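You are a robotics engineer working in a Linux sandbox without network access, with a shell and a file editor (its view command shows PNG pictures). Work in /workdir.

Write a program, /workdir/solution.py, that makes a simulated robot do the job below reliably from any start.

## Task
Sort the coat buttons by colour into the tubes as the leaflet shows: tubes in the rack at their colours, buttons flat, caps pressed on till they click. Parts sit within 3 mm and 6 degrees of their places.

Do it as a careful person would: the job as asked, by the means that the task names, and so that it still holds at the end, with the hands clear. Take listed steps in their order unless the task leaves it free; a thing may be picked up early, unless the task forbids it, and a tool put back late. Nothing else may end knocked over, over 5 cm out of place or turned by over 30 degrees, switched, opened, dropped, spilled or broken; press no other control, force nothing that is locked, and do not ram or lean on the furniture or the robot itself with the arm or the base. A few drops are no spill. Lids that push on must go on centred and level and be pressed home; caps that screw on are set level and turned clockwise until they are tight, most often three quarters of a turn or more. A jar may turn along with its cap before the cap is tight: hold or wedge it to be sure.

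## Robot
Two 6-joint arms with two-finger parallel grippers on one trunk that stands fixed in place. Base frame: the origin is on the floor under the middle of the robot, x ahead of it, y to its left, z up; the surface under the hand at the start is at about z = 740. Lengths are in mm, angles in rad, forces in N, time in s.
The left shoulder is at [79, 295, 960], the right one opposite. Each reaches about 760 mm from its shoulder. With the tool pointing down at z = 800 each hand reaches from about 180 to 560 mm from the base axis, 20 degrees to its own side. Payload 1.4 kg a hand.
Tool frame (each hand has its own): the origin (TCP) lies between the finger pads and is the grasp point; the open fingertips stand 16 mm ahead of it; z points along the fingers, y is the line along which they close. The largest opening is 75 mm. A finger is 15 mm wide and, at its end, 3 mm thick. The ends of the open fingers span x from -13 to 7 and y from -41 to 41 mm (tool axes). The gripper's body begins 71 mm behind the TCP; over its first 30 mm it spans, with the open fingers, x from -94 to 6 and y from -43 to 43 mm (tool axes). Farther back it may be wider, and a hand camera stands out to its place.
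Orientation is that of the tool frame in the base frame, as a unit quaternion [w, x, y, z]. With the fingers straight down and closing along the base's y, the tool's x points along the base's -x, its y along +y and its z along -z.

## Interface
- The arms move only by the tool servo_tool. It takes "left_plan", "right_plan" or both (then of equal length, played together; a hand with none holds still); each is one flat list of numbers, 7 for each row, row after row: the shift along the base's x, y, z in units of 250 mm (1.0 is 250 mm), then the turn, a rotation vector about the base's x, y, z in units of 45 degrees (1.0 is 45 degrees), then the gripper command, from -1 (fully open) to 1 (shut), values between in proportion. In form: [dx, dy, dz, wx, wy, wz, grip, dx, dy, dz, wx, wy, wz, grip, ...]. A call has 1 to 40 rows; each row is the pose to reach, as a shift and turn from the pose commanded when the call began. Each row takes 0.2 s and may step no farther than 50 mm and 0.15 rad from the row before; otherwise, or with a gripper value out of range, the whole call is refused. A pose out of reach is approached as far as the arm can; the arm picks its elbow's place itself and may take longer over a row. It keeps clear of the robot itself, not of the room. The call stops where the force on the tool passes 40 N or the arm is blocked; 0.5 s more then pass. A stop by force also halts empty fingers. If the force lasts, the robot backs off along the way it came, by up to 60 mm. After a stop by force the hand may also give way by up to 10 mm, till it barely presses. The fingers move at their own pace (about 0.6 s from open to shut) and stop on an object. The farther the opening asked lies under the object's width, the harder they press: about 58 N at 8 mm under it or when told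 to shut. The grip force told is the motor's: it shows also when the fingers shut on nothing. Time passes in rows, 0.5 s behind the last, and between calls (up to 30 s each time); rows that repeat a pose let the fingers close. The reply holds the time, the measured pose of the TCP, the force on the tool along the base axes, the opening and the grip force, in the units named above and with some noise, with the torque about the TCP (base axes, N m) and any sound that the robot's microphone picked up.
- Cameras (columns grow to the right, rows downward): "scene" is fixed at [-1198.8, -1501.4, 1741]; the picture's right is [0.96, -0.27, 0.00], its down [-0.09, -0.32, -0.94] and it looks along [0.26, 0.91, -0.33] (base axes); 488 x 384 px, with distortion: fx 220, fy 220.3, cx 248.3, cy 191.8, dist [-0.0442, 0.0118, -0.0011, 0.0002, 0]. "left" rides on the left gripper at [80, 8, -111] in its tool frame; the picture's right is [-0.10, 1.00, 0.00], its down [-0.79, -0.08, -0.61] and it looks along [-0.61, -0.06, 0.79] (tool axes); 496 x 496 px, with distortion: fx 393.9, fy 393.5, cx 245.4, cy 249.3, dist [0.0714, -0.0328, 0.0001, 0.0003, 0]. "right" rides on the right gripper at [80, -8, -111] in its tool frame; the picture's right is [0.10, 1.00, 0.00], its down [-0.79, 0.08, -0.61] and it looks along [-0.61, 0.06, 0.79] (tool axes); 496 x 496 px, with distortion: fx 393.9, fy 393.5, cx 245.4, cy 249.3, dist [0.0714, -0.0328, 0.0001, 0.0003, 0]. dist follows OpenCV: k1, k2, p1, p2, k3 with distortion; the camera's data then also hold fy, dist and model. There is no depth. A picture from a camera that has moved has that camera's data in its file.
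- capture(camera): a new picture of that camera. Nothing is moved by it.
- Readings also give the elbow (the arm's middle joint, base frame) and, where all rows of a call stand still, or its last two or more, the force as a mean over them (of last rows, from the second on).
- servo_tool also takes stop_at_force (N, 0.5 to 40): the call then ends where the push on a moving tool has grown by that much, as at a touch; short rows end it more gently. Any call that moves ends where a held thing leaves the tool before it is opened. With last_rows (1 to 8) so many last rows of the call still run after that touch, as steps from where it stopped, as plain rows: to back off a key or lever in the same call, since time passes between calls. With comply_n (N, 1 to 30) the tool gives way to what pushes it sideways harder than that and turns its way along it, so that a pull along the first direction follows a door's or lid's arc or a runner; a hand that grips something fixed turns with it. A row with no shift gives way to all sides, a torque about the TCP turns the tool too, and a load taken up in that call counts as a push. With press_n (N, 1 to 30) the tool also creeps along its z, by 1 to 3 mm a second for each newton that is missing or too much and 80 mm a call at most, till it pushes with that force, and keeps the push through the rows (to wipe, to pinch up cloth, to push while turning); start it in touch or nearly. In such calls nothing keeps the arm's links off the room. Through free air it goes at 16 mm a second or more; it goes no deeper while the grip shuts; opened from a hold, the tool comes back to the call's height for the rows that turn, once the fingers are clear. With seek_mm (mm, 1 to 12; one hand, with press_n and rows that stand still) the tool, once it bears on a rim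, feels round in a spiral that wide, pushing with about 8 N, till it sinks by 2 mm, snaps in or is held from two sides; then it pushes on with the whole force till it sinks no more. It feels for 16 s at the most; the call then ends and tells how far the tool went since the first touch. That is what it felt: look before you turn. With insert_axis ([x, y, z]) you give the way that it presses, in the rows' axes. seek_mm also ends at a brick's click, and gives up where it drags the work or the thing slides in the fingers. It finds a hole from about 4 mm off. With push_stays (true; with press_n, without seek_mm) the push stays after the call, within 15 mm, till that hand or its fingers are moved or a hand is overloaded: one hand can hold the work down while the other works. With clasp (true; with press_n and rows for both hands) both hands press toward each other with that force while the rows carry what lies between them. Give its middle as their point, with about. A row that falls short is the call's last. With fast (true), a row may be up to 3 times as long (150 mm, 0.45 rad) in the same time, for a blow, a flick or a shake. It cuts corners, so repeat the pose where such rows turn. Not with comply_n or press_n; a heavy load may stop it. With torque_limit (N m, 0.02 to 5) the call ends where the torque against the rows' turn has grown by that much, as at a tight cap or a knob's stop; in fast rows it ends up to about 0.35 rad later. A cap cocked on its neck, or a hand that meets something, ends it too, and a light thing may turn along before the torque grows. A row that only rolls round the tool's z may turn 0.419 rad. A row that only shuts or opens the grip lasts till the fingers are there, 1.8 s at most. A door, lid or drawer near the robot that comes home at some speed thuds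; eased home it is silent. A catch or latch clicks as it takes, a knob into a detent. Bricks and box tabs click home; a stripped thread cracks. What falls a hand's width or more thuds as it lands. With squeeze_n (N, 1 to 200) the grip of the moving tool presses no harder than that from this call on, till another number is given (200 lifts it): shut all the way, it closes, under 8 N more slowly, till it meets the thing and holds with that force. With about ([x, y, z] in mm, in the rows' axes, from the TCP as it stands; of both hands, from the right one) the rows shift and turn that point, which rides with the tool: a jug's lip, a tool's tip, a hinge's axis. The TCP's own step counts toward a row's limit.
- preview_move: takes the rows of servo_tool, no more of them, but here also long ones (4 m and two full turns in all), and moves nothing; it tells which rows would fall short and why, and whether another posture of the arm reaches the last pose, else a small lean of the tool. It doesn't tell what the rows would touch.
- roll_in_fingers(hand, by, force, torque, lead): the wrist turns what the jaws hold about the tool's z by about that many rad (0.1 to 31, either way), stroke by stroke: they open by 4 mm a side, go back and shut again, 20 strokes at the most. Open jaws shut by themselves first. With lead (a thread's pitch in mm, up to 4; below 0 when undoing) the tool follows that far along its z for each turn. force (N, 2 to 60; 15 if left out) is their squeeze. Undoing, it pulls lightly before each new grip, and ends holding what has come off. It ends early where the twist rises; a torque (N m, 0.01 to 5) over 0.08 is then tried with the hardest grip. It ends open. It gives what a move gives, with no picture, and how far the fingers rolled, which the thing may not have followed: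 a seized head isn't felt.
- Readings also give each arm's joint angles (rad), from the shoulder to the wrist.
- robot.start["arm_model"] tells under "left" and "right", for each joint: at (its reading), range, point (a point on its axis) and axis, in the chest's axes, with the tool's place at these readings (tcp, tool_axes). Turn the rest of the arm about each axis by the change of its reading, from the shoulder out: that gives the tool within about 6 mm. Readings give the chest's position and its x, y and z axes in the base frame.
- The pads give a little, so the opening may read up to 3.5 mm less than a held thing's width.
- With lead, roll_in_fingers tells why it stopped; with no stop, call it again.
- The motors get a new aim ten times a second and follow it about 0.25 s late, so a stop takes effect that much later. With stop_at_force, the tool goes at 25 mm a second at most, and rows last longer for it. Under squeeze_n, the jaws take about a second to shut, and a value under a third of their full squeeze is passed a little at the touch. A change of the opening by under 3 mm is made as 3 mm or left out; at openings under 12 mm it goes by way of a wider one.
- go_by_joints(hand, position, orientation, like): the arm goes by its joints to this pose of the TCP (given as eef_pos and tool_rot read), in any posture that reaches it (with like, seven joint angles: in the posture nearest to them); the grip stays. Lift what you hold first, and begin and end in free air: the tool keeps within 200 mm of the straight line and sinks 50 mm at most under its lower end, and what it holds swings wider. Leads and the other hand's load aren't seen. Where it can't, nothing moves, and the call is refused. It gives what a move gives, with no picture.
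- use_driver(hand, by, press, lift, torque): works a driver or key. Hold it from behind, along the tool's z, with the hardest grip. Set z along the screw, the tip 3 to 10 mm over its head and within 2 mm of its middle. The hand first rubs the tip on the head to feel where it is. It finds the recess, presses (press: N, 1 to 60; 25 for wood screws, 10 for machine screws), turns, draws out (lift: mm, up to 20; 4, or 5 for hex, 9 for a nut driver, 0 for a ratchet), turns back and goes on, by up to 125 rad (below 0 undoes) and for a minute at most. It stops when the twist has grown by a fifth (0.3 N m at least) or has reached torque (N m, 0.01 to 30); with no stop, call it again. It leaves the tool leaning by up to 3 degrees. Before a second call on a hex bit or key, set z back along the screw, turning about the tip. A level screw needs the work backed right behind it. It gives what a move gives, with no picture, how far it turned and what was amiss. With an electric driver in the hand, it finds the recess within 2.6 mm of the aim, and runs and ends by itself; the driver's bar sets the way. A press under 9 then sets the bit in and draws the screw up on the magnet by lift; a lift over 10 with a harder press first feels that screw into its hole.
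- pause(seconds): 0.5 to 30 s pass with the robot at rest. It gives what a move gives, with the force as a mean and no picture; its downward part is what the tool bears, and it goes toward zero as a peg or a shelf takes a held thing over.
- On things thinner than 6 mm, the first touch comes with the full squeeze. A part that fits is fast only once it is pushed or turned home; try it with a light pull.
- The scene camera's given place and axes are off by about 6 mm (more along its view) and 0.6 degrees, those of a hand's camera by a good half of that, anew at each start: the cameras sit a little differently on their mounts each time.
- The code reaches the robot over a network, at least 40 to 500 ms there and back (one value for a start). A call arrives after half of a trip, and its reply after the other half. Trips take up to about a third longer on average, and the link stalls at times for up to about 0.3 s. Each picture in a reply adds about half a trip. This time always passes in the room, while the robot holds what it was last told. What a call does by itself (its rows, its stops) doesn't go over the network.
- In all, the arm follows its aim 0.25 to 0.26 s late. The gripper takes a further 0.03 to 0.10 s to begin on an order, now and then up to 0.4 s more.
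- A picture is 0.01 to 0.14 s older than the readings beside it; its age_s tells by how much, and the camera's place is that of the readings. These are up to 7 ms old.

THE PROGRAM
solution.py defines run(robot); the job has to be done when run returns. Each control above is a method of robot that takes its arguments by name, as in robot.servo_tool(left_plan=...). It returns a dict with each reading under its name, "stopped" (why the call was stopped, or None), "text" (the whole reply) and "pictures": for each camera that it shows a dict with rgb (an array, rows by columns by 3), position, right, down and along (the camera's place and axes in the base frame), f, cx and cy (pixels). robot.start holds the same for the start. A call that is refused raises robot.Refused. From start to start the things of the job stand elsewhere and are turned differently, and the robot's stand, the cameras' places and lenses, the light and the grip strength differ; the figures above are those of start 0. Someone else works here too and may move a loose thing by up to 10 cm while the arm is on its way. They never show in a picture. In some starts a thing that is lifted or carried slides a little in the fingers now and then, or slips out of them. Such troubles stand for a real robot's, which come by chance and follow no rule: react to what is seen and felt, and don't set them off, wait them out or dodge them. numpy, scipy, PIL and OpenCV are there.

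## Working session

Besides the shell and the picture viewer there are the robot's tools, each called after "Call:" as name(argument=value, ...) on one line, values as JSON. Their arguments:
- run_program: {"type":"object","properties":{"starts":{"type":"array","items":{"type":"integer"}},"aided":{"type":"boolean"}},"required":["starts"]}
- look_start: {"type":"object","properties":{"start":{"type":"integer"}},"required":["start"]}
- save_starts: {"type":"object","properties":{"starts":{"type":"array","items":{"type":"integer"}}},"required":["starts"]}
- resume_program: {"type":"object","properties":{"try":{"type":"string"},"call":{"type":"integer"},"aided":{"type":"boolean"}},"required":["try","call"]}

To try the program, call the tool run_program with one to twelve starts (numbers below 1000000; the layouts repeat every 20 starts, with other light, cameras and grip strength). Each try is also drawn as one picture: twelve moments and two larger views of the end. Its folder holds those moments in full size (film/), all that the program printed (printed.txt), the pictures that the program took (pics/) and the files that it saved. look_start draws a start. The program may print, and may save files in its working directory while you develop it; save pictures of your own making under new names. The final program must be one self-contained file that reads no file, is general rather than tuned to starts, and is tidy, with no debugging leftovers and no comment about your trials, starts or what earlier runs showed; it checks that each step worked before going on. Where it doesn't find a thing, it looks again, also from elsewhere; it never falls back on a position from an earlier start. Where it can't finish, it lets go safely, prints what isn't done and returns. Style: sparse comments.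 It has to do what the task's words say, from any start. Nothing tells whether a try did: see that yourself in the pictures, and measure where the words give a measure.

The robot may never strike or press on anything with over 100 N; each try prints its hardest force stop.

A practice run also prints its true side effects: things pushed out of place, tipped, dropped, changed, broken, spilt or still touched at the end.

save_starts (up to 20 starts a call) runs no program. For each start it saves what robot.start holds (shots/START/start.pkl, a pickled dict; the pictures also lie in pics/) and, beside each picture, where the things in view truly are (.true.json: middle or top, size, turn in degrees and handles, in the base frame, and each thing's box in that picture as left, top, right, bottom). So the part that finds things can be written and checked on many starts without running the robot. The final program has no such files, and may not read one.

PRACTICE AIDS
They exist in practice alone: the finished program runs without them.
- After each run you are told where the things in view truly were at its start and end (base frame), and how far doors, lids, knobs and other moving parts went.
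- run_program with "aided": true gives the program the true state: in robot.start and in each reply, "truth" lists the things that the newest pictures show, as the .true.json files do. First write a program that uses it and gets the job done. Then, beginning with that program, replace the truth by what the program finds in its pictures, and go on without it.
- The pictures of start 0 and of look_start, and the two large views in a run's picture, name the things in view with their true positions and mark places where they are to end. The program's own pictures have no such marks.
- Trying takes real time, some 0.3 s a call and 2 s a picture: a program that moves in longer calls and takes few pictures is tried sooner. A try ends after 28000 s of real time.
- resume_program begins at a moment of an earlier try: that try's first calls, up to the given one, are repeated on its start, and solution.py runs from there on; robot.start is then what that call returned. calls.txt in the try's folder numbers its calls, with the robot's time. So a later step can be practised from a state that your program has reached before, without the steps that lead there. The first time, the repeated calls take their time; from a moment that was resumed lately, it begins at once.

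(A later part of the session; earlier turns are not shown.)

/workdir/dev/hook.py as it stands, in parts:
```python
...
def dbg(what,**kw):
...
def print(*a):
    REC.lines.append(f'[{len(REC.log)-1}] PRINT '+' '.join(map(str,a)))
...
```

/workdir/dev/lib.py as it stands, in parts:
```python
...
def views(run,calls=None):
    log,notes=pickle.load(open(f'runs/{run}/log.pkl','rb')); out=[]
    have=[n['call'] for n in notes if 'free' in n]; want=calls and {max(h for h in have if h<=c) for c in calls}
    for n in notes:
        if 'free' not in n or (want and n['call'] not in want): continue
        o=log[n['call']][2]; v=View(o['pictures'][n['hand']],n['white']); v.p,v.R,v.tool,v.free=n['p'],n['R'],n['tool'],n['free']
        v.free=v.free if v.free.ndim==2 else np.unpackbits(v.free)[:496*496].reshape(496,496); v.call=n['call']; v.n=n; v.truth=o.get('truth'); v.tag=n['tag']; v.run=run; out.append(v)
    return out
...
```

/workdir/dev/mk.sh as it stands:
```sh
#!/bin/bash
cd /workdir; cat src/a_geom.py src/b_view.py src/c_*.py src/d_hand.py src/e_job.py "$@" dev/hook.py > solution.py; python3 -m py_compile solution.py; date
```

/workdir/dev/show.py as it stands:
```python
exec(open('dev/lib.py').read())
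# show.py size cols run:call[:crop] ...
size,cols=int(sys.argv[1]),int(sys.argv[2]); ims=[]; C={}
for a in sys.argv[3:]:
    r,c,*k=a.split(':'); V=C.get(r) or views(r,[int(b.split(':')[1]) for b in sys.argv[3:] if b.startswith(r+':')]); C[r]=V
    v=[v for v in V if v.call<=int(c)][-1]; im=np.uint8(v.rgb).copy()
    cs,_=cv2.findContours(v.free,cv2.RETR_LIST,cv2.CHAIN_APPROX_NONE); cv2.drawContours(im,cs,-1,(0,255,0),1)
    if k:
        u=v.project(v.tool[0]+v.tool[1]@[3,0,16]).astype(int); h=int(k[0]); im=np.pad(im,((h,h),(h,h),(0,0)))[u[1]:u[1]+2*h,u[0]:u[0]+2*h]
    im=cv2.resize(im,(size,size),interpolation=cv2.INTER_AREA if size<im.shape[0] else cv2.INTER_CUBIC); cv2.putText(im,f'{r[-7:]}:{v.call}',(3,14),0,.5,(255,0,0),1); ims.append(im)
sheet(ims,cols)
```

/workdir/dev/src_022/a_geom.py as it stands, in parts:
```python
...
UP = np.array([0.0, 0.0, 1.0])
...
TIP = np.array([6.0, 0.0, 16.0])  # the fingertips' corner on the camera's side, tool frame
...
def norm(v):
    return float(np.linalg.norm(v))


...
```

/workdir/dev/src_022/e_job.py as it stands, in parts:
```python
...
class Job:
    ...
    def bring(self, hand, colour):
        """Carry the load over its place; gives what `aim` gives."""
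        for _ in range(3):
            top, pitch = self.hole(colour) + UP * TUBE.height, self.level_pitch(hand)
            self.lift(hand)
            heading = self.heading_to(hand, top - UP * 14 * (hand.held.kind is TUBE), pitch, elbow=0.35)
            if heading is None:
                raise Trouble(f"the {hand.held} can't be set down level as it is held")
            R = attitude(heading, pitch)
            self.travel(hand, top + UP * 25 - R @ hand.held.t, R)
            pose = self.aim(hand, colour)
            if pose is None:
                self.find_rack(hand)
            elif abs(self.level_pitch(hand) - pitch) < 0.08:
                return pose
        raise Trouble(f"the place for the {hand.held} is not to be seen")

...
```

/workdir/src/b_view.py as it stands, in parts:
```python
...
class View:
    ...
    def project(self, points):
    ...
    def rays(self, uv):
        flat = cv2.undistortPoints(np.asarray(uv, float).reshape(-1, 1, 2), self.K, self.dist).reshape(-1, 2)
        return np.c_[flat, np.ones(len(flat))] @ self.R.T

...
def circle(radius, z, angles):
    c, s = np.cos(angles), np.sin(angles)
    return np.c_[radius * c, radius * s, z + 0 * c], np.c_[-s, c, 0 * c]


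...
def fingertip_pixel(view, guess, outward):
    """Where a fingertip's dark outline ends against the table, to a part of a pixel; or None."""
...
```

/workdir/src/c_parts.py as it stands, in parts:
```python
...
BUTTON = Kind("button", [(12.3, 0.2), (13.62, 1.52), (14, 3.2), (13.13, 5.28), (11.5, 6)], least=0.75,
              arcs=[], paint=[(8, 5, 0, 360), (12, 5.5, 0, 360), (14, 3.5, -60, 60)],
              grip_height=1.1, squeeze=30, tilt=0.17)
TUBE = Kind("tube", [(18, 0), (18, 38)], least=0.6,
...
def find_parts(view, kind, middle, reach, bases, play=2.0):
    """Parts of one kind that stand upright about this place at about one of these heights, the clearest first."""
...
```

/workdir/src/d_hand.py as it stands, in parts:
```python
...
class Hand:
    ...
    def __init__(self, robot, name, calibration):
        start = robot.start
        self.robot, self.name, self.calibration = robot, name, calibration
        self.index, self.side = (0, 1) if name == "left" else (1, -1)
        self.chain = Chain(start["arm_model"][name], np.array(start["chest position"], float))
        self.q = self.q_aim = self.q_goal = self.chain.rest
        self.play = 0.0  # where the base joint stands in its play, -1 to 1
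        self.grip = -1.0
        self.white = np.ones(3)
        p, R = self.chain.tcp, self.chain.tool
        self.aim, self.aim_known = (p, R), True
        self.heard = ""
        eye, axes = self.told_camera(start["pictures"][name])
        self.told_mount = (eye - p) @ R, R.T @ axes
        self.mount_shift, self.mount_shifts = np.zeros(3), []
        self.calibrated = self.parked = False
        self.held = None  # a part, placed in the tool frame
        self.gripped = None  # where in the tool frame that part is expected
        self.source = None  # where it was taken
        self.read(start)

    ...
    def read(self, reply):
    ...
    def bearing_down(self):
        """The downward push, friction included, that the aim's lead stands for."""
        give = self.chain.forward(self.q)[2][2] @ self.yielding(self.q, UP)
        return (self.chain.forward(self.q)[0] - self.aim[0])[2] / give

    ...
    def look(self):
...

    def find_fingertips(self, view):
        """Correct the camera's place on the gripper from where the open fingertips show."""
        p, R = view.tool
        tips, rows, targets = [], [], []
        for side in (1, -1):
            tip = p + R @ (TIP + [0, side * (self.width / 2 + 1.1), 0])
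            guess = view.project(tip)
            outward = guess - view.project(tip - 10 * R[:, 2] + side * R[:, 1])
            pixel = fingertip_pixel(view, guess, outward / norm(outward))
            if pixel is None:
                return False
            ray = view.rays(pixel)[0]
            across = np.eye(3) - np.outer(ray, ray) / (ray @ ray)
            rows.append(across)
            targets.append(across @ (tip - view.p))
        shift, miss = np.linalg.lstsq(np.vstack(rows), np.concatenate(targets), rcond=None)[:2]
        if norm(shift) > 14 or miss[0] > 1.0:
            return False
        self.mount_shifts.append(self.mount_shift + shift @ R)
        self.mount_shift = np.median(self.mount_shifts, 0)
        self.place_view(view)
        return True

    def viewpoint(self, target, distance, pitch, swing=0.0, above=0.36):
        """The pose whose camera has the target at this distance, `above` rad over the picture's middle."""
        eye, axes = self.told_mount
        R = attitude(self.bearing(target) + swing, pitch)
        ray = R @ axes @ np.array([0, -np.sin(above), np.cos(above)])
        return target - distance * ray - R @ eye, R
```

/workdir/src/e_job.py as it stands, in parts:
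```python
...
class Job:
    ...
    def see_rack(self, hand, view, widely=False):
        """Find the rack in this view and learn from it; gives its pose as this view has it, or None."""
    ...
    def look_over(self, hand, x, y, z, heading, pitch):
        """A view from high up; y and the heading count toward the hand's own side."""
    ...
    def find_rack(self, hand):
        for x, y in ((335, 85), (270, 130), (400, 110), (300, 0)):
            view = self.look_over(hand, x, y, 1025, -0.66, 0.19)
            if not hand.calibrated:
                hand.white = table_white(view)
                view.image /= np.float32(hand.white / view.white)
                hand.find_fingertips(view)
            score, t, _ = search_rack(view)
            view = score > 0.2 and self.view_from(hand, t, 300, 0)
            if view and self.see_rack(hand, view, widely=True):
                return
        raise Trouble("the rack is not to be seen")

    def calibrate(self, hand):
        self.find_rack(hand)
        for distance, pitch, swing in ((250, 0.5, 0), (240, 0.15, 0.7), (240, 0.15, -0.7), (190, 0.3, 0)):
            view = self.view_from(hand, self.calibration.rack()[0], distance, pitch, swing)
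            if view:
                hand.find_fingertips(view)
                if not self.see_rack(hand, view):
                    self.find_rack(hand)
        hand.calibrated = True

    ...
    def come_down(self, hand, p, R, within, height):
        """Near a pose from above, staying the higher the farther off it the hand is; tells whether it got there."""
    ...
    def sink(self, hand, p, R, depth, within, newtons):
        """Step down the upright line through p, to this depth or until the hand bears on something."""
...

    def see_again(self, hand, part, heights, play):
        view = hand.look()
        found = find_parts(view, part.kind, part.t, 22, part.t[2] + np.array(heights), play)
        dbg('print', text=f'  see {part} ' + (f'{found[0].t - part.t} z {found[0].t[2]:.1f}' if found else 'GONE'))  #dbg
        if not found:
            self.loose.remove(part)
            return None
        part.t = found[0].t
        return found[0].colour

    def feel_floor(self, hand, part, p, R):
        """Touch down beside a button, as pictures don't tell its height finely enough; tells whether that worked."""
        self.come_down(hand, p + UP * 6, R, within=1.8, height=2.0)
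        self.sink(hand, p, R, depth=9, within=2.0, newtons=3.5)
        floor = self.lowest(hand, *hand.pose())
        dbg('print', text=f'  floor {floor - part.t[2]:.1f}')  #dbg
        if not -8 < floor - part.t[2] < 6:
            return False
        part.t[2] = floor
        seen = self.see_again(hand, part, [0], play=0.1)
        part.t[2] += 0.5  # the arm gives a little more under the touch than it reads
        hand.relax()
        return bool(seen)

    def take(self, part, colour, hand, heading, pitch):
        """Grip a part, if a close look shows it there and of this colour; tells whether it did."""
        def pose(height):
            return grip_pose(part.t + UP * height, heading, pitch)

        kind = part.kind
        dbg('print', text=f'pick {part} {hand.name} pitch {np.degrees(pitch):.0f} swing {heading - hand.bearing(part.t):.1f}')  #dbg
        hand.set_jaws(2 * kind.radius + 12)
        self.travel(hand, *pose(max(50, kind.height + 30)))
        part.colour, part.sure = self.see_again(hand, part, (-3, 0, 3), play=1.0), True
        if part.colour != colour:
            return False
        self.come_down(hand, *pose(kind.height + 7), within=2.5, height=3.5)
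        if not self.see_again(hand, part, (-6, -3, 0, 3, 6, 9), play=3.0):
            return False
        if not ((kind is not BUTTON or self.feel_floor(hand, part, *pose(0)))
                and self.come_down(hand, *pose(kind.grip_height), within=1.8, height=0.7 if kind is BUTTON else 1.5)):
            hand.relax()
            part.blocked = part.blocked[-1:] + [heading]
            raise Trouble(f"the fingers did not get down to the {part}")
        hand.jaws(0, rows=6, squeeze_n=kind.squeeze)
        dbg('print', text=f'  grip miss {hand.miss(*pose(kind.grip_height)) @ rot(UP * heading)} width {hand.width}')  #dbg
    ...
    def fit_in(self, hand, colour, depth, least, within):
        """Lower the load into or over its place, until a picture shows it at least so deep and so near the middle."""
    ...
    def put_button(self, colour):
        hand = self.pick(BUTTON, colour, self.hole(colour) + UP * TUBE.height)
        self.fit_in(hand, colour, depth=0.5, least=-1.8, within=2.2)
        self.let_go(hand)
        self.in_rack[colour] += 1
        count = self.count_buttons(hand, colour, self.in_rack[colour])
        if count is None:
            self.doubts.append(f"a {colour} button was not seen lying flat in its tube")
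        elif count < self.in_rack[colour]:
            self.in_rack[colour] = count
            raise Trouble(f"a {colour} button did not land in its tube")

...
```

```bash
cd /workdir && grep -n "does not go" runs/025_start20/dbg.txt; n=$(grep -n "does not go" runs/025_start20/dbg.txt | head -1 | cut -d: -f1); sed -n "$((n-42)),$((n+14))p" runs/025_start20/dbg.txt | cut -c1-170
```

```text
310:[895] PRINT Trouble: the cream button does not go into its place
[812]     sink 5.9 5.7 3.4 1.7 -0.2 -0.6 -1.1 -1.3 | xy [-1.3  0.1] worst [1.4 0.8] N 3.7
[812]   floor -1.8
[813]   see cream button [-2.3 -3.3 -0.0] z 742.6
[817]   grip miss [-0.3  0.3  0.1] width 26.6
[822]   held [0.6 0.1 0.0] tilt -0.0 share 0.31 seen 0.71 w 26.6
[822]   wide [1.7 0.0 2.8] tilt [ 0.0  5.7 -0.0] share 0.81 n 20 46
[822]   aim off [-2.2  1.5 22.4]
[825]   held [-0.1  0.1  0.0] tilt -0.1 share 0.75 seen 0.62 w 26.6
[825]   aim off [-0.6  0.2  6.2]
[831]     sink 6.2 4.4 2.7 2.5 2.5 2.8 2.1 | xy [ 1.1 -0.5] worst [0.0 0.0] N 3.0
[832]   held [-0.5 -0.0 -0.0] tilt 0.0 share 0.30 seen 0.62 w 26.6
[832]   wide [ 1.1 -0.0  1.7] tilt [-0.0  0.3  0.0] share 0.71 n 17 41
[832]   aim off [ 3.1 -1.1  3.9]
[832]   NOT IN
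[839]     sink 5.3 6.4 5.5 5.2 4.5 4.2 4.0 | xy [-0.8 -0.2] worst [0.0 0.0] N 3.5
[840]   held [ 0.0  0.0 -0.0] tilt 0.1 share 0.77 seen 0.63 w 26.6
[840]   aim off [-1.0 -0.9  4.0]
[840]   NOT IN
[847]     sink 5.7 4.9 4.9 4.6 4.6 4.6 4.4 | xy [ 1.0 -0.5] worst [0.0 0.0] N 4.0
[848]   held [ 0.0 -0.0 -0.0] tilt 0.1 share 0.75 seen 0.63 w 26.6
[848]   aim off [ 1.0 -0.7  4.2]
[848]   NOT IN
[857]     sink 5.0 5.3 5.1 4.7 4.8 4.5 4.4 4.2 3.8 | xy [ 0.2 -0.4] worst [0.0 0.0] N 4.5
[858]   held [0.0 0.0 0.0] tilt -0.0 share 0.72 seen 0.63 w 26.6
[858]   wide [1.4 0.1 1.0] tilt [ 0.3 10.3 -0.1] share 0.76 n 41 47
[858]   aim off [ 1.0 -0.4  3.5]
[858]   NOT IN
[868]     sink 5.4 5.2 4.9 4.9 4.6 4.4 4.1 4.1 4.0 3.9 | xy [ 1.0 -0.2] worst [0.0 0.0] N 4.7
[869]   held [ 0.0  0.0 -0.0] tilt 0.0 share 0.75 seen 0.63 w 26.6
[869]   aim off [ 0.8 -0.2  3.7]
[869]   NOT IN
[880]     sink 5.3 5.6 4.8 4.9 4.6 3.8 4.3 3.9 3.5 3.5 3.5 | xy [ 0.7 -0.0] worst [0.0 0.0] N 5.3
[881]   held [ 0.0  0.1 -0.0] tilt 0.0 share 0.74 seen 0.63 w 26.6
[881]   wide [ 0.2  0.1 -0.1] tilt [ 0.2 -0.2 -0.1] share 0.77 n 42 44
[881]   tube [ 0.1 -0.1  0.0] tilt [-0.2 -0.0] share 0.75 seen 0.52
[881]   aim off [ 1.0 -0.1  3.7]
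[881]   NOT IN
[893]     sink 5.5 5.5 4.8 4.5 5.0 4.7 4.5 4.2 4.2 4.0 3.8 3.7 | xy [ 0.3 -0.1] worst [0.0 0.0] N 5.7
[894]   held [ 0.0  0.0 -0.0] tilt 0.0 share 0.75 seen 0.63 w 26.6
[894]   tube [0.1 0.0 0.1] tilt [-0.2  0.0] share 0.73 seen 0.51
[894]   aim off [ 0.8 -0.2  3.8]
[894]   NOT IN
[895] PRINT Trouble: the cream button does not go into its place
[908]     sink 10.1 7.5 7.3 7.1 6.6 6.5 | xy [ 0.2 -0.4] worst [0.0 0.0] N 4.4
[913] pick cream button right pitch 16 swing 0.0
[916]   see cream button [3.0 1.5 3.6] z 743.6
[920]   see cream button [-0.5 -0.1  0.9] z 744.5
[929]     sink 5.7 5.4 4.5 1.1 -0.0 -1.2 -1.4 -1.6 | xy [-0.6  0.4] worst [0.6 0.5] N 3.9
[929]   floor -2.2
[930]   see cream button [1.7 0.8 0.0] z 742.3
[935]   grip miss [ 0.2 -0.0 -0.6] width 26.6
[940]   held [0.0 0.0 0.1] tilt -0.4 share 0.97 seen 0.70 w 26.6
[940]   aim off [-4.5  3.3 16.6]
[943]   held [ 0.0 -0.0  0.1] tilt -0.4 share 0.90 seen 0.70 w 26.6
[943]   aim off [ 1.1 -0.9 10.0]
[959]     sink 10.0 5.4 2.2 2.4 1.0 1.4 2.6 3.2 1.7 2.4 1.7 2.6 2.1 2.0 1.1 1.3 1.4 | xy [1.2 0.4] worst [0.0 0.0] N 3.1
[960]   held [-0.1  0.1  0.1] tilt -0.5 share 0.94 seen 0.70 w 26.6
```

```bash
cd /workdir && sed -n 208,230p runs/025_start21/dbg.txt | cut -c1-170; echo; sed -n 210,231p runs/025_start32/dbg.txt | cut -c1-170; python3 dev/show.py 330 4 025_start20:813:70 025_start20:822:70 025_start20:825:70 025_start20:832:70 025_start20:840:70 025_start20:858:70 025_start20:894:70 025_start20:943:70
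```

```text
[565]   wide [ 0.7 -0.0  0.2] tilt [ 0.2 -6.3 -0.0] share 0.84 n 26 52
[565]   aim off [-1.2 -0.1 -0.9]
[569]   count 3 [-2.3 54.1 56.2 -0.6]
[569]   TRUTH tube 387 138 771 t0; button 386 138 771 t0; button 386 136 765 t0; button 387 137 759 t0
[571] pick cream button left pitch 0 swing 0.0
[574]   see cream button [-0.9 -0.1  0.4] z 743.9
[578]   see cream button [-1.2  0.1  1.4] z 745.3
[585]     sink 7.2 5.0 2.9 0.7 -1.1 -1.5 -1.6 | xy [0.0 0.2] worst [0.8 0.9] N 5.6
[585]   floor -1.7
[586]   see cream button [ 0.8 -0.2  0.0] z 743.7
[592]   grip miss [-1.1 -0.3  0.6] width 26.7
[597]   held [-1.5 -0.1 -0.0] tilt -0.1 share 0.90 seen 0.69 w 26.7
[597]   aim off [-2.9  0.6 24.5]
[601]   held [-0.1  0.1 -0.0] tilt 0.0 share 0.40 seen 0.67 w 26.7
[601]   wide [ 0.7 -0.2 -2.6] tilt [ 0.5  3.6 -0.0] share 0.94 n 24 58
[601]   aim off [ 1.1 -0.4  3.9]
[602]     sink 3.9 -0.8 | xy [-1.9 -0.0] worst [1.9 0.0] N 1.1
[603]   held [ 0.1  0.0 -0.0] tilt 0.1 share 0.97 seen 0.69 w 26.7
[603]   tube [-0.1 -0.1 -0.0] tilt [-0.0 -0.1] share 0.67 seen 0.39
[603]   aim off [-1.5 -0.3 -0.5]
[607]   count 1 [19.5  0.2 -2.6 -5.0]
[607]   TRUTH tube 412 199 771 t0; button 412 199 759 t180
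[609] pick cream button left pitch 0 swing 0.0

[645]     sink 8.8 6.0 5.0 3.3 2.7 3.0 0.9 0.4 -1.0 | xy [ 0.0 -0.1] worst [0.4 0.5] N 3.2
[646]   held [ 0.6 -0.1  0.1] tilt -0.3 share 0.94 seen 0.69 w 26.4
[646]   aim off [-1.0  0.0 -0.9]
[650]   count 1 [13.1 -0.0 -0.6  0.9]
[650]   TRUTH tube 434 -6 771 t0; button 435 -7 759 t0
[652] pick pink button left pitch 11 swing 0.0
[655]   see pink button [-0.4 -0.9  0.4] z 744.2
[659]   see pink button [-0.2 -0.2 -0.4] z 743.8
[665]     sink 7.2 4.1 3.1 -0.0 -0.5 -0.6 | xy [-1.1  0.3] worst [1.1 0.3] N 5.0
[665]   floor -1.1
[666]   see pink button [ 1.2 -0.0  0.0] z 742.6
[669]   grip miss [0.0 0.8 0.2] width 26.4
[674]   held [-0.0 -0.1  0.0] tilt -0.2 share 0.97 seen 0.71 w 26.4
[674]   aim off [ 3.6  2.8 28.1]
[679]   held [ 0.0 -0.1  0.0] tilt -0.1 share 0.92 seen 0.71 w 26.4
[679]   aim off [-0.1 -0.8  6.9]
[686]     sink 6.9 5.4 2.3 2.3 2.4 2.4 0.6 -1.3 | xy [ 0.1 -0.1] worst [0.6 0.3] N 2.0
[687]   held [-0.2  0.1  0.1] tilt -0.3 share 0.92 seen 0.71 w 26.4
[687]   aim off [-1.0  0.4 -0.9]
[691]   count 2 [-1.6 30.2 -1.0 -5.6]
[691]   TRUTH tube 434 -6 771 t0; button 433 -6 765 t180; button 435 -6 759 t0
[693] pick pink button left pitch 11 swing 0.0
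```

View /workdir/dev/m0.png

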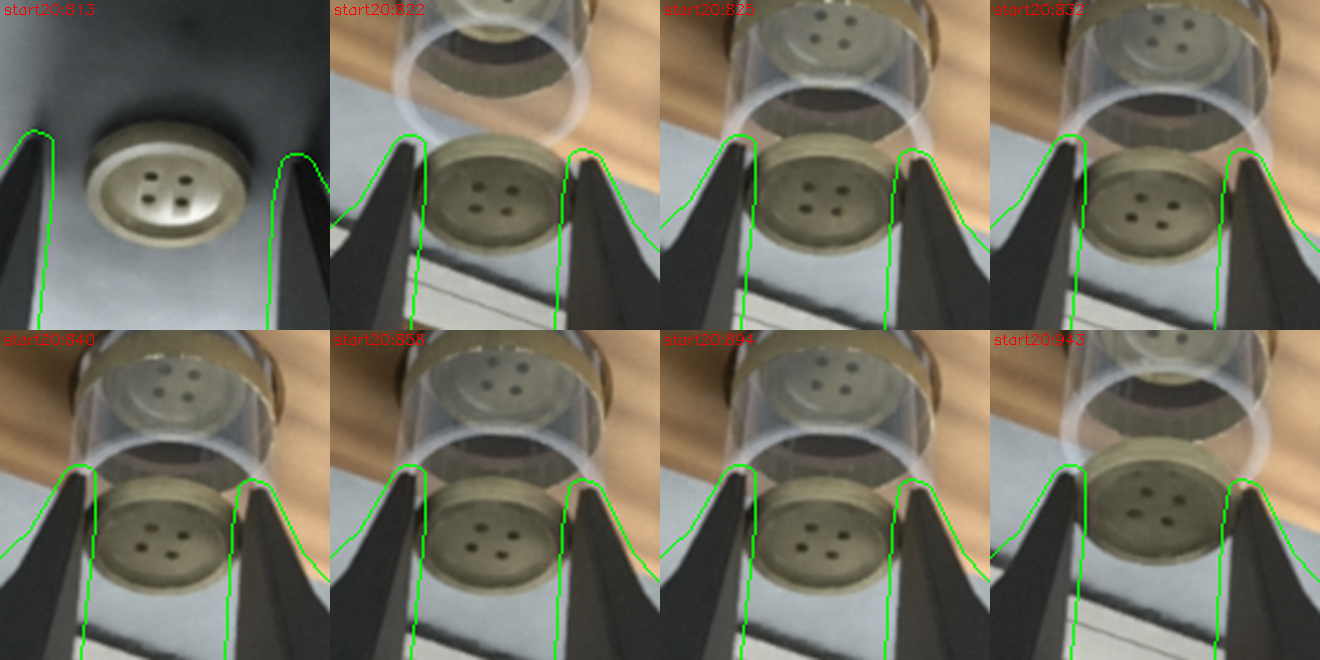

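```bash
cd /workdir && cat > dev/flips.py <<'EOF'
import glob,re,sys,numpy as np
rows=[]
for d in sorted(glob.glob('runs/0*_start*')):
    if int(d[5:8])<int(sys.argv[1]) or d[5:8]=='024': continue
    try: L=open(d+'/dbg.txt').read().split('\n')
    except: continue
    seen={}; off=N=pitch=None
    for i,l in enumerate(L):
        if ' pick ' in l: pitch=int(re.search(r'pitch (-?\d+)',l).group(1)); col=l.split()[2]
        if 'aim off' in l: off=[float(x) for x in re.findall(r'-?\d+\.\d',l)]
        if ' sink ' in l: N=float(l.split()[-1])
        m=re.search(r'count (\d)',l)
        if m and 'TRUTH' in L[i+1] and (col,m.group(1)) not in seen:
            seen[col,m.group(1)]=1
            b=sorted((int(z),int(t)) for z,t in re.findall(r'button -?\d+ -?\d+ (\d+) t(\d+)',L[i+1]))
            if b: rows.append((d[5:],int(m.group(1)),pitch,*off,N,b[-1][1]))
A=np.array([r[1:] for r in rows],float); print(len(A),'flipped',(A[:,-1]>5).sum())
for r in rows:
    if r[-1]>5: print(r)
print('mean',A.mean(0).round(2),'sd',A.std(0).round(2))
for lo,hi in ((-9,-1.2),(-1.2,-.8),(-.8,-.4),(-.4,.4),(.4,.8),(.8,9)):
    s=(A[:,2]>=lo)&(A[:,2]<hi); print(lo,hi,s.sum(),(A[s,-1]>5).sum())
EOF
python3 dev/flips.py 15
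```

```text
140 flipped 4
('025_start21', 1, 0, -1.5, -0.3, -0.5, 1.1, 180)
('025_start32', 2, 11, -1.0, 0.4, -0.9, 2.0, 180)
('025_start33', 1, 7, -1.3, -1.1, -1.4, 0.6, 82)
('025_start33', 2, 7, -0.1, -1.3, -1.1, 2.8, 107)
mean [ 1.91  9.49 -0.14 -0.04 -0.71  2.28  3.94] sd [ 0.79  8.66  0.74  0.53  1.04  1.2  24.03]
-9 -1.2 8 2
-1.2 -0.8 18 1
-0.8 -0.4 22 0
-0.4 0.4 59 1
0.4 0.8 16 0
0.8 9 17 0
```

```bash
cd /workdir && grep -n -E "TRUTH|PRINT|SLIP|count" runs/025_start33/dbg.txt | cut -c1-190 | head -60; cat dev/e9.py | head -50
```

```text
16:[71]   TRUTH tube 515 -102 771 t0
23:[84] SLIP at [ 312.3 -268.7  869.8]
24:[84] PRINT Trouble: the yellow tube slipped out of the fingers
31:[146] PRINT Trouble: no loose yellow tube is to be seen within reach
34:[196] PRINT Trouble: no loose yellow tube is to be seen within reach
37:[246] PRINT Trouble: no loose yellow tube is to be seen within reach
50:[279]   TRUTH tube 415 -16 771 t0
67:[310]   TRUTH tube 367 28 771 t0
92:[405]   count 1 [-1.9 -2.0  1.7  1.8]
93:[405]   TRUTH tube 516 -102 771 t0; button 517 -102 759 t0
94:[408]   count 1 [10.2  1.7 -1.8 -1.3]
95:[408]   TRUTH tube 516 -102 771 t0; button 517 -102 759 t0
112:[460]   count 2 [-2.3 25.5  3.5 -1.0]
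113:[460]   TRUTH tube 516 -102 771 t0; button 517 -102 759 t0; button 515 -104 765 t0
139:[547]   count 3 [-1.8 -0.5 50.1  0.6]
140:[547]   TRUTH tube 516 -102 771 t0; button 516 -102 771 t0; button 517 -101 759 t0; button 516 -103 765 t0
156:[583]   count 1 [ 0.2 -3.2  0.6 10.9]
157:[583]   TRUTH tube 415 -15 771 t0; button 419 -20 770 t82
158:[586]   count 1 [ 1.1  3.7 -0.4  2.4]
159:[586]   TRUTH tube 415 -15 771 t0; button 419 -20 770 t82
160:[589]   count 1 [ 1.7  9.7 13.2  5.7]
161:[589]   TRUTH tube 415 -15 771 t0; button 419 -20 770 t82
177:[627]   count 2 [-1.4 -1.5  0.6  2.2]
178:[627]   TRUTH tube 415 -15 771 t0; button 412 -12 770 t107; button 419 -19 770 t82
179:[630]   count 2 [-2.8 -1.8 -1.2  1.0]
180:[630]   TRUTH tube 415 -15 771 t0; button 412 -12 770 t107; button 419 -19 770 t82
181:[633]   count 2 [-4.0 -4.3 -0.7 -1.4]
182:[633]   TRUTH tube 415 -15 771 t0; button 412 -12 770 t107; button 419 -19 770 t82
199:[684]   count 3 [-0.5 -1.2 -1.3 -2.6]
200:[684]   TRUTH tube 415 -16 771 t0; button 412 -12 770 t107; button 419 -20 770 t83; button 416 -15 787 t2
201:[687]   count 3 [-0.2  0.6  1.7 -0.1]
202:[687]   TRUTH tube 415 -16 771 t0; button 412 -12 770 t107; button 419 -20 770 t83; button 416 -15 787 t2
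203:[690]   count 3 [ 1.5  0.0  0.9 -0.1]
204:[690]   TRUTH tube 415 -16 771 t0; button 412 -12 770 t107; button 419 -20 770 t83; button 416 -15 787 t2
214:[715] PRINT Trouble: the cream button was missed
231:[766]   count 1 [40.5 -1.7  4.7 -0.4]
232:[766]   TRUTH tube 367 28 771 t0; button 366 29 759 t0
254:[834]   count 2 [-2.7 84.6 21.0 -1.6]
255:[834]   TRUTH tube 366 28 771 t0; button 365 27 765 t0; button 365 28 759 t0
283:[896] PRINT Trouble: the fingers did not get down to the pink cap
338:[1050] PRINT Not done: the yellow tube is not in the rack; the yellow tube has 0 of its 3 buttons; the yellow cap has not clicked; a pink button was not seen lying flat in its tube; a pi

import itertools
def _put(self, colour):
    hand = self.pick(BUTTON, colour, self.hole(colour) + UP * TUBE.height)
    mouth, R = self.bring(hand, colour)
    off = np.array(next(self.offs), float)
    self.sink(hand, mouth + rot(UP * heading_of(R)) @ (off * [1, 1, 0]) - R @ hand.held.t, R, 1.0 - off[2], within=0.7, newtons=3.0)
    self.aim(hand, colour)
    dbg('print', text=f'RELEASE {off} n {self.in_rack[colour]} pitch {np.degrees(pitch_of(R)):.0f}'); dbg('truth', near=self.hole(colour))
    self.let_go(hand)
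    self.in_rack[colour] += 1
    self.count_buttons(hand, colour, self.in_rack[colour])
Job.put_button = _put
_open = Job.open_steps
Job.open_steps = lambda s: [x for x in _open(s) if x[0].__name__ != 'put_cap']
Job.offs = itertools.cycle([(-2, 0, 0), (2, 0, 0), (0, 2.5, 0), (2.7, 0, 0), (-2.7, 0, 0), (0, 0, 3), (0, -2.5, 0), (-3.5, 0, 0), (3.5, 0, 0), (2, 0, 2), (-2, 0, 2)])
```

```bash
cd /workdir && cat > dev/stall.py <<'EOF'
import glob,re,sys,numpy as np,cv2
rows=[]
for d in sorted(glob.glob('runs/0*_start*')):
    if not int(sys.argv[1])<=int(d[5:8])<=int(sys.argv[2]) or 'start25' in d: continue
    try: L=open(d+'/dbg.txt').read().split('\n')
    except: continue
    kind=None;N=None
    for l in L:
        if ' pick ' in l: kind=l.split()[3]; N=None; slid=False
        if ' wide ' in l: slid=True
        if ' sink ' in l: N=float(l.split()[-1])
        if 'floor' in l: N=None
        if 'aim off' in l and kind=='button' and N is not None and not slid:
            rows.append([float(x) for x in re.findall(r'-?\d+\.\d',l)]+[N]); N=None
A=np.array(rows); print(len(A))
im=np.full((420,1200,3),255,np.uint8)
for k in (0,1):
    for g in range(-5,6): cv2.line(im,(300+600*k+g*55,0),(300+600*k+g*55,420),(200,200,200) if g else (0,0,0)); cv2.line(im,(0,210+g*55),(1200,210+g*55),(200,200,200) if g else (0,0,0))
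    for r in A: cv2.circle(im,(int(300+600*k+r[k]*55),int(210-r[2]*55)),3,(0,0,255) if r[3]>2.9 else (255,0,0),-1)
cv2.imwrite('dev/m0.png',im)
EOF
python3 dev/stall.py 15 25
```

```text
128
```

View /workdir/dev/m0.png

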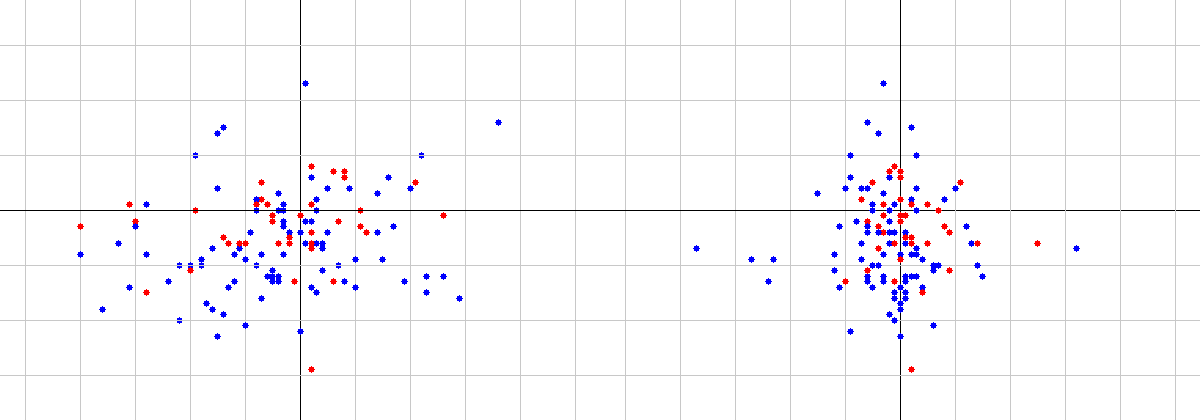

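```bash
cd /workdir && cat > dev/t44.py <<'EOF'
exec(open('dev/lib.py').read())
for run in ['025_start25','025_start20','025_start27','025_start33','023_start10']:
    V=views(run,range(1,110))
    for hand in ('left','right'):
        P={1:[],-1:[]}; n=0
        for v in V:
            if v.n['hand']!=hand or v.n['w']<73 or v.n['held']: continue
            p,R=v.tool; n+=1
            for side in (1,-1):
                tip=p+R@(TIP+[0,side*(v.n['w']/2+1.1),0]); g=v.project(tip); o=g-v.project(tip-10*R[:,2]+side*R[:,1])
                px=fingertip_pixel(v,g,o/norm(o))
                if px is not None: P[side].append(px)
        print(run,hand,n,' | '.join(' '.join(f'{d[0]:.1f},{d[1]:.1f}' for d in np.array(P[s])-np.median(P[s],0)) if P[s] else '-' for s in (1,-1)))
EOF
python3 dev/t44.py
```

```text
Traceback (most recent call last):
  File "/workdir/dev/t44.py", line 3, in <module>
    V=views(run,range(1,110))
  File "<string>", line 8, in views
ValueError: max() iterable argument is empty
```

```bash
cd /workdir && sed -i 's/want=calls and {max(h for h in have if h<=c) for c in calls}/want=calls and {max([h for h in have if h<=c] or [0]) for c in calls}/' dev/lib.py && python3 dev/t44.py
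```

```text
025_start25 left 6 14.3,-22.1 0.1,0.2 0.0,0.0 -0.0,0.0 -0.0,-0.0 | 0.1,0.0 -0.0,0.0 -0.1,0.3 0.0,-0.0 0.1,-0.1
025_start25 right 11 -0.3,-1.1 0.2,0.1 0.1,-0.1 -33.4,12.2 -2.3,-14.0 0.3,0.0 -0.0,-0.0 0.2,0.1 -0.2,0.9 0.0,-0.4 | 0.0,-0.1 -0.3,0.1 -0.0,0.0 0.0,0.0 0.0,-0.3
025_start20 left 6 0.2,0.1 -0.0,-0.0 0.0,0.0 -0.0,-0.1 | -0.1,-0.0 0.0,0.0 -0.0,0.3 34.8,-5.3 -0.3,0.0 16.7,-3.8
025_start20 right 14 -0.1,0.3 -0.0,0.0 -9.1,4.6 1.0,-17.5 0.2,0.4 0.1,0.2 14.6,-33.6 0.0,-0.0 -0.0,0.0 -1.0,-0.3 0.0,-0.0 | 0.2,-0.2 -0.1,0.1 -19.7,-20.8 32.6,0.5 0.1,0.0 -1.0,-1.5 0.2,-0.2 0.1,0.1 -0.6,0.5 -0.1,-0.0 0.2,-0.1 -0.2,0.5
025_start27 left 6 -0.1,0.1 -0.1,0.1 0.1,-0.1 0.0,0.0 0.0,-0.0 | -0.2,0.1 0.1,-0.1 13.5,-18.7 -0.1,0.1
025_start27 right 12 -28.1,0.1 0.0,0.1 0.0,0.1 0.0,0.3 -0.2,-0.1 -0.0,-0.2 15.9,-29.1 -0.2,-0.1 | -0.0,0.3 0.1,0.2 -5.0,-13.4 0.0,0.2 -0.0,0.0 0.0,-0.0 0.0,-0.0 -0.0,-0.1 0.1,-0.0 -0.1,0.2 0.1,0.0
025_start33 left 6 -6.0,2.8 0.0,-0.2 0.1,-0.1 -24.5,8.3 0.1,0.0 | 0.1,0.1 -0.0,-0.0 0.0,0.0 35.0,-12.8 -0.1,-0.0 -0.1,0.2
025_start33 right 10 0.2,0.4 -6.7,-4.3 -2.3,-12.3 0.0,0.6 0.0,0.1 -0.0,0.1 -0.0,-0.1 0.1,-0.1 | 0.1,0.0 0.1,-0.2 -0.4,0.2 -0.0,0.1 23.4,-1.2 -0.0,0.0 0.0,-0.0
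023_start10 left 6 0.2,0.0 -0.1,-0.2 0.0,-0.0 -0.0,0.1 | 0.0,0.3 0.1,-0.2 -0.0,0.1 -0.3,-0.1
023_start10 right 14 0.0,0.0 -2.9,0.9 -32.7,-2.1 -29.3,6.4 0.0,-0.1 -32.1,0.5 -0.1,0.1 0.3,-0.2 12.5,-36.8 -0.0,0.0 0.0,-0.0 0.1,-0.0 | 2.1,1.5 0.0,-0.0 0.0,-0.0 -0.0,-0.0 0.0,0.0 -0.0,0.0 -0.0,0.0 -0.0,0.0 0.0,0.0
```

```bash
cd /workdir && grep -c " pick " runs/0*/dbg.txt | awk -F: '{s+=$2} END {print s, "picks"}'; grep -H -E "SLIP|was missed|STOP" runs/0*/dbg.txt | cut -c6-150; for f in runs/02[0-5]*/dbg.txt; do echo -n "$(echo $f | cut -d/ -f2):$(grep ' wide ' $f | awk '{print}' | grep -c -E 'share 0\.[6-9]') "; done; echo; sed -n 17,25p runs/025_start33/dbg.txt; sed -n 208,216p runs/025_start33/dbg.txt
```

```text
536 picks
012_start8/dbg.txt:[312] PRINT TROUBLE the yellow button was missed
012_start8/dbg.txt:[338] PRINT TROUBLE the yellow button was missed
012_start8/dbg.txt:[481] STOP stopped in row 5 (left hand): the force on the tool passed its limit at 49 N (the readings are from after the stop)
014_start0/dbg.txt:[887] STOP stopped in row 3 (right hand): the arm was blocked (hand on something outside); the commanded pose is now the measu
014_start7/dbg.txt:[1024] STOP stopped in row 2 (right hand): the arm was blocked (hand on something outside); the commanded pose is now the meas
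014_start8/dbg.txt:[776] STOP stopped in row 2 (right hand): the arm was blocked (hand on something outside); the commanded pose is now the measu
014_start8/dbg.txt:[853] STOP stopped in row 2 (right hand): the force on the tool passed its limit at 220 N (the readings are from after the sto
016_start7/dbg.txt:[22] STOP stopped in row 2 (right hand): the arm was blocked (hand on something outside); the commanded pose is now the measur
017_start7/dbg.txt:[30] STOP stopped in row 5 (right hand): the arm was blocked (hand on something outside); the commanded pose is now the measur
017_start7/dbg.txt:[46] STOP stopped in row 5 (right hand): the arm was blocked (hand on something outside); the commanded pose is now the measur
018_start0/dbg.txt:[199] STOP stopped in row 5 (right hand): the held thing left the tool; the commanded pose is now the measured one
021_start10/dbg.txt:[516] STOP stopped in row 3 (left hand): the held thing left the tool; the commanded pose is now the measured one
021_start10/dbg.txt:[516] SLIP at [561.2 385.9 809.1]
021_start10/dbg.txt:[549] PRINT Trouble: the yellow button was missed
021_start10/dbg.txt:[747] STOP stopped in row 1 (left hand): the held thing left the tool; the commanded pose is now the measured one
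021_start10/dbg.txt:[748] PRINT Trouble: the cream button was missed
021_start14/dbg.txt:[866] PRINT Trouble: the pink button was missed
023_start10/dbg.txt:[921] PRINT Trouble: the yellow button was missed
025_start33/dbg.txt:[84] STOP stopped in row 5 (right hand): the held thing left the tool; the commanded pose is now the measured one
025_start33/dbg.txt:[84] SLIP at [ 312.3 -268.7  869.8]
025_start33/dbg.txt:[714] STOP stopped in row 2 (left hand): the held thing left the tool; the commanded pose is now the measured one
025_start33/dbg.txt:[715] PRINT Trouble: the cream button was missed
020_start10:0 020_start17:0 021_start10:11 021_start14:4 022_start14:0 023_start10:19 023_start14:14 023_start3:11 023_start6:18 024_start11:1 024_start15:7 024_start8:5 024_start9:4 025_start20:10 025_start21:6 025_start22:3 025_start24:6 025_start25:6 025_start27:3 025_start32:10 025_start33:8 
[73] pick yellow tube right pitch 5 swing 0.0
[76]   see yellow tube [-0.4  0.7  0.2] z 745.6
[79]   see yellow tube [ 0.2  0.2 -0.2] z 745.4
[83]   grip miss [-0.4  0.1 -1.4] width 35.0
[84] STOP stopped in row 5 (right hand): the held thing left the tool; the commanded pose is now the measured one
[84] OUT []
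[84] SLIP at [ 312.3 -268.7  869.8]
[84] PRINT Trouble: the yellow tube slipped out of the fingers
[86] pick cream tube right pitch 5 swing 0.0
[708]     sink 6.0 6.1 5.0 3.0 0.7 -0.6 | xy [4.0 0.3] worst [4.0 0.3] N 1.8
[708]   floor -0.7
[709]   see cream button [ 0.5 -0.0  0.0] z 742.7
[714] STOP stopped in row 2 (left hand): the held thing left the tool; the commanded pose is now the measured one
[714] OUT []
[714]   grip miss [0.1 0.7 2.7] width 0.0
[715] PRINT Trouble: the cream button was missed
[717] pick cream button left pitch 0 swing 0.0
[722]   see cream button [ 0.0 -2.4 -0.2] z 743.7
```

```bash
cd /workdir && cp -r src dev/src_025 && python3 - <<'EOF'
import re
def sub(f,a,b):
    s=open(f).read(); assert s.count(a)==1,(f,a,s.count(a)); open(f,'w').write(s.replace(a,b))
f='src/d_hand.py'
s=open(f).read()
i=s.index('    def find_fingertips'); j=s.index('    def viewpoint')
s=s[:i]+'''    def find_fingertips(self, view):
        """Correct the camera's place on the gripper, once each open fingertip has shown thrice at the same pixel."""
        p, R = view.tool
        rows, targets = [], []
        for side, pixels in zip((1, -1), self.tip_pixels):
            tip = p + R @ (TIP + [0, side * (self.width / 2 + 1.1), 0])
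            guess = view.project(tip)
            outward = guess - view.project(tip - 10 * R[:, 2] + side * R[:, 1])
            pixel = fingertip_pixel(view, guess, outward / norm(outward))
            pixels += [] if pixel is None else [pixel]
            agreeing = max(([a for a in pixels if norm(a - b) < 0.8] for b in pixels), key=len, default=[])
            if len(agreeing) >= 3:
                ray = view.rays(np.median(agreeing, 0))[0]
                rows.append(np.eye(3) - np.outer(ray, ray) / (ray @ ray))
                targets.append(rows[-1] @ (tip - view.p))
        if len(rows) == 2:
            shift, miss = np.linalg.lstsq(np.vstack(rows), np.concatenate(targets), rcond=None)[:2]
            dbg('print', text=f'mount {shift @ R} miss {miss[0]:.2f} n {[len(a) for a in self.tip_pixels]}')  #dbg
            if norm(shift) < 14 and miss[0] < 1.5:
                self.mount_shift = shift @ R

'''+s[j:]
open(f,'w').write(s)
sub(f,'self.mount_shift, self.mount_shifts = np.zeros(3), []','self.mount_shift, self.tip_pixels = np.zeros(3), ([], [])')
f='src/e_job.py'
sub(f,'''                view.image /= np.float32(hand.white / view.white)
                hand.find_fingertips(view)
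''','''                view.image /= np.float32(hand.white / view.white)
''')
sub(f,'''    def calibrate(self, hand):
        self.find_rack(hand)
''','''    def calibrate(self, hand):
        for pose in self.SURVEY:
            if not hand.mount_shift.any():
                hand.find_fingertips(self.look_over(hand, *pose))
        self.find_rack(hand)
''')
sub(f,'''            if view:
                hand.find_fingertips(view)
                if not self.see_rack(hand, view):
                    self.find_rack(hand)
''','''            if view and not self.see_rack(hand, view):
                self.find_rack(hand)
''')
sub(f,'''    def see_again(self, hand, part, heights, play):
        view = hand.look()
        found = find_parts(view, part.kind, part.t, 22, part.t[2] + np.array(heights), play)
''','''    def see_again(self, hand, part, *searches):
        """Renew a part's place from a close picture and tell its colour; each search is (heights, their play)."""
        view = hand.look()
        for heights, play in searches:
            found = find_parts(view, part.kind, part.t, 22, part.t[2] + np.array(heights), play)
            if found:
                break
''')
sub(f,'''        self.come_down(hand, p + UP * 6, R, within=1.8, height=2.0)
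        self.sink(hand, p, R, depth=9, within=2.0, newtons=3.5)
        floor =''','''        for _ in range(3):
            self.come_down(hand, p + UP * 6, R, within=1.8, height=2.0)
            self.sink(hand, p, R, depth=9, within=2.0, newtons=3.5)
            if hand.bearing_down() > 3.5:
                break
        floor =''')
sub(f,"seen = self.see_again(hand, part, [0], play=0.1)","seen = self.see_again(hand, part, ([0], 0.1))")
sub(f,'''        part.colour, part.sure = self.see_again(hand, part, (-3, 0, 3), play=1.0), True
''','''        narrow, wide = ((-3, 0, 3), 1.0), (range(-9, 10, 3), 3.0)
        part.colour, part.sure = self.see_again(hand, part, *[narrow] * (kind is BUTTON), wide), True
''')
sub(f,"if not self.see_again(hand, part, (-6, -3, 0, 3, 6, 9), play=3.0):","if not self.see_again(hand, part, wide):")
sub(f,"self.fit_in(hand, colour, depth=0.5, least=-1.8, within=2.2)","self.fit_in(hand, colour, depth=4, least=-1.0, within=2.0)")
sub('src/c_parts.py','grip_height=1.1, squeeze=30','grip_height=2.0, squeeze=30')
EOF
cat > dev/e10.py <<'EOF'

_open = Job.open_steps
Job.open_steps = lambda s: [x for x in _open(s) if x[0].__name__ != 'put_cap']
EOF
dev/mk.sh dev/e10.py
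```

```text
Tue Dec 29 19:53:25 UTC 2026
```

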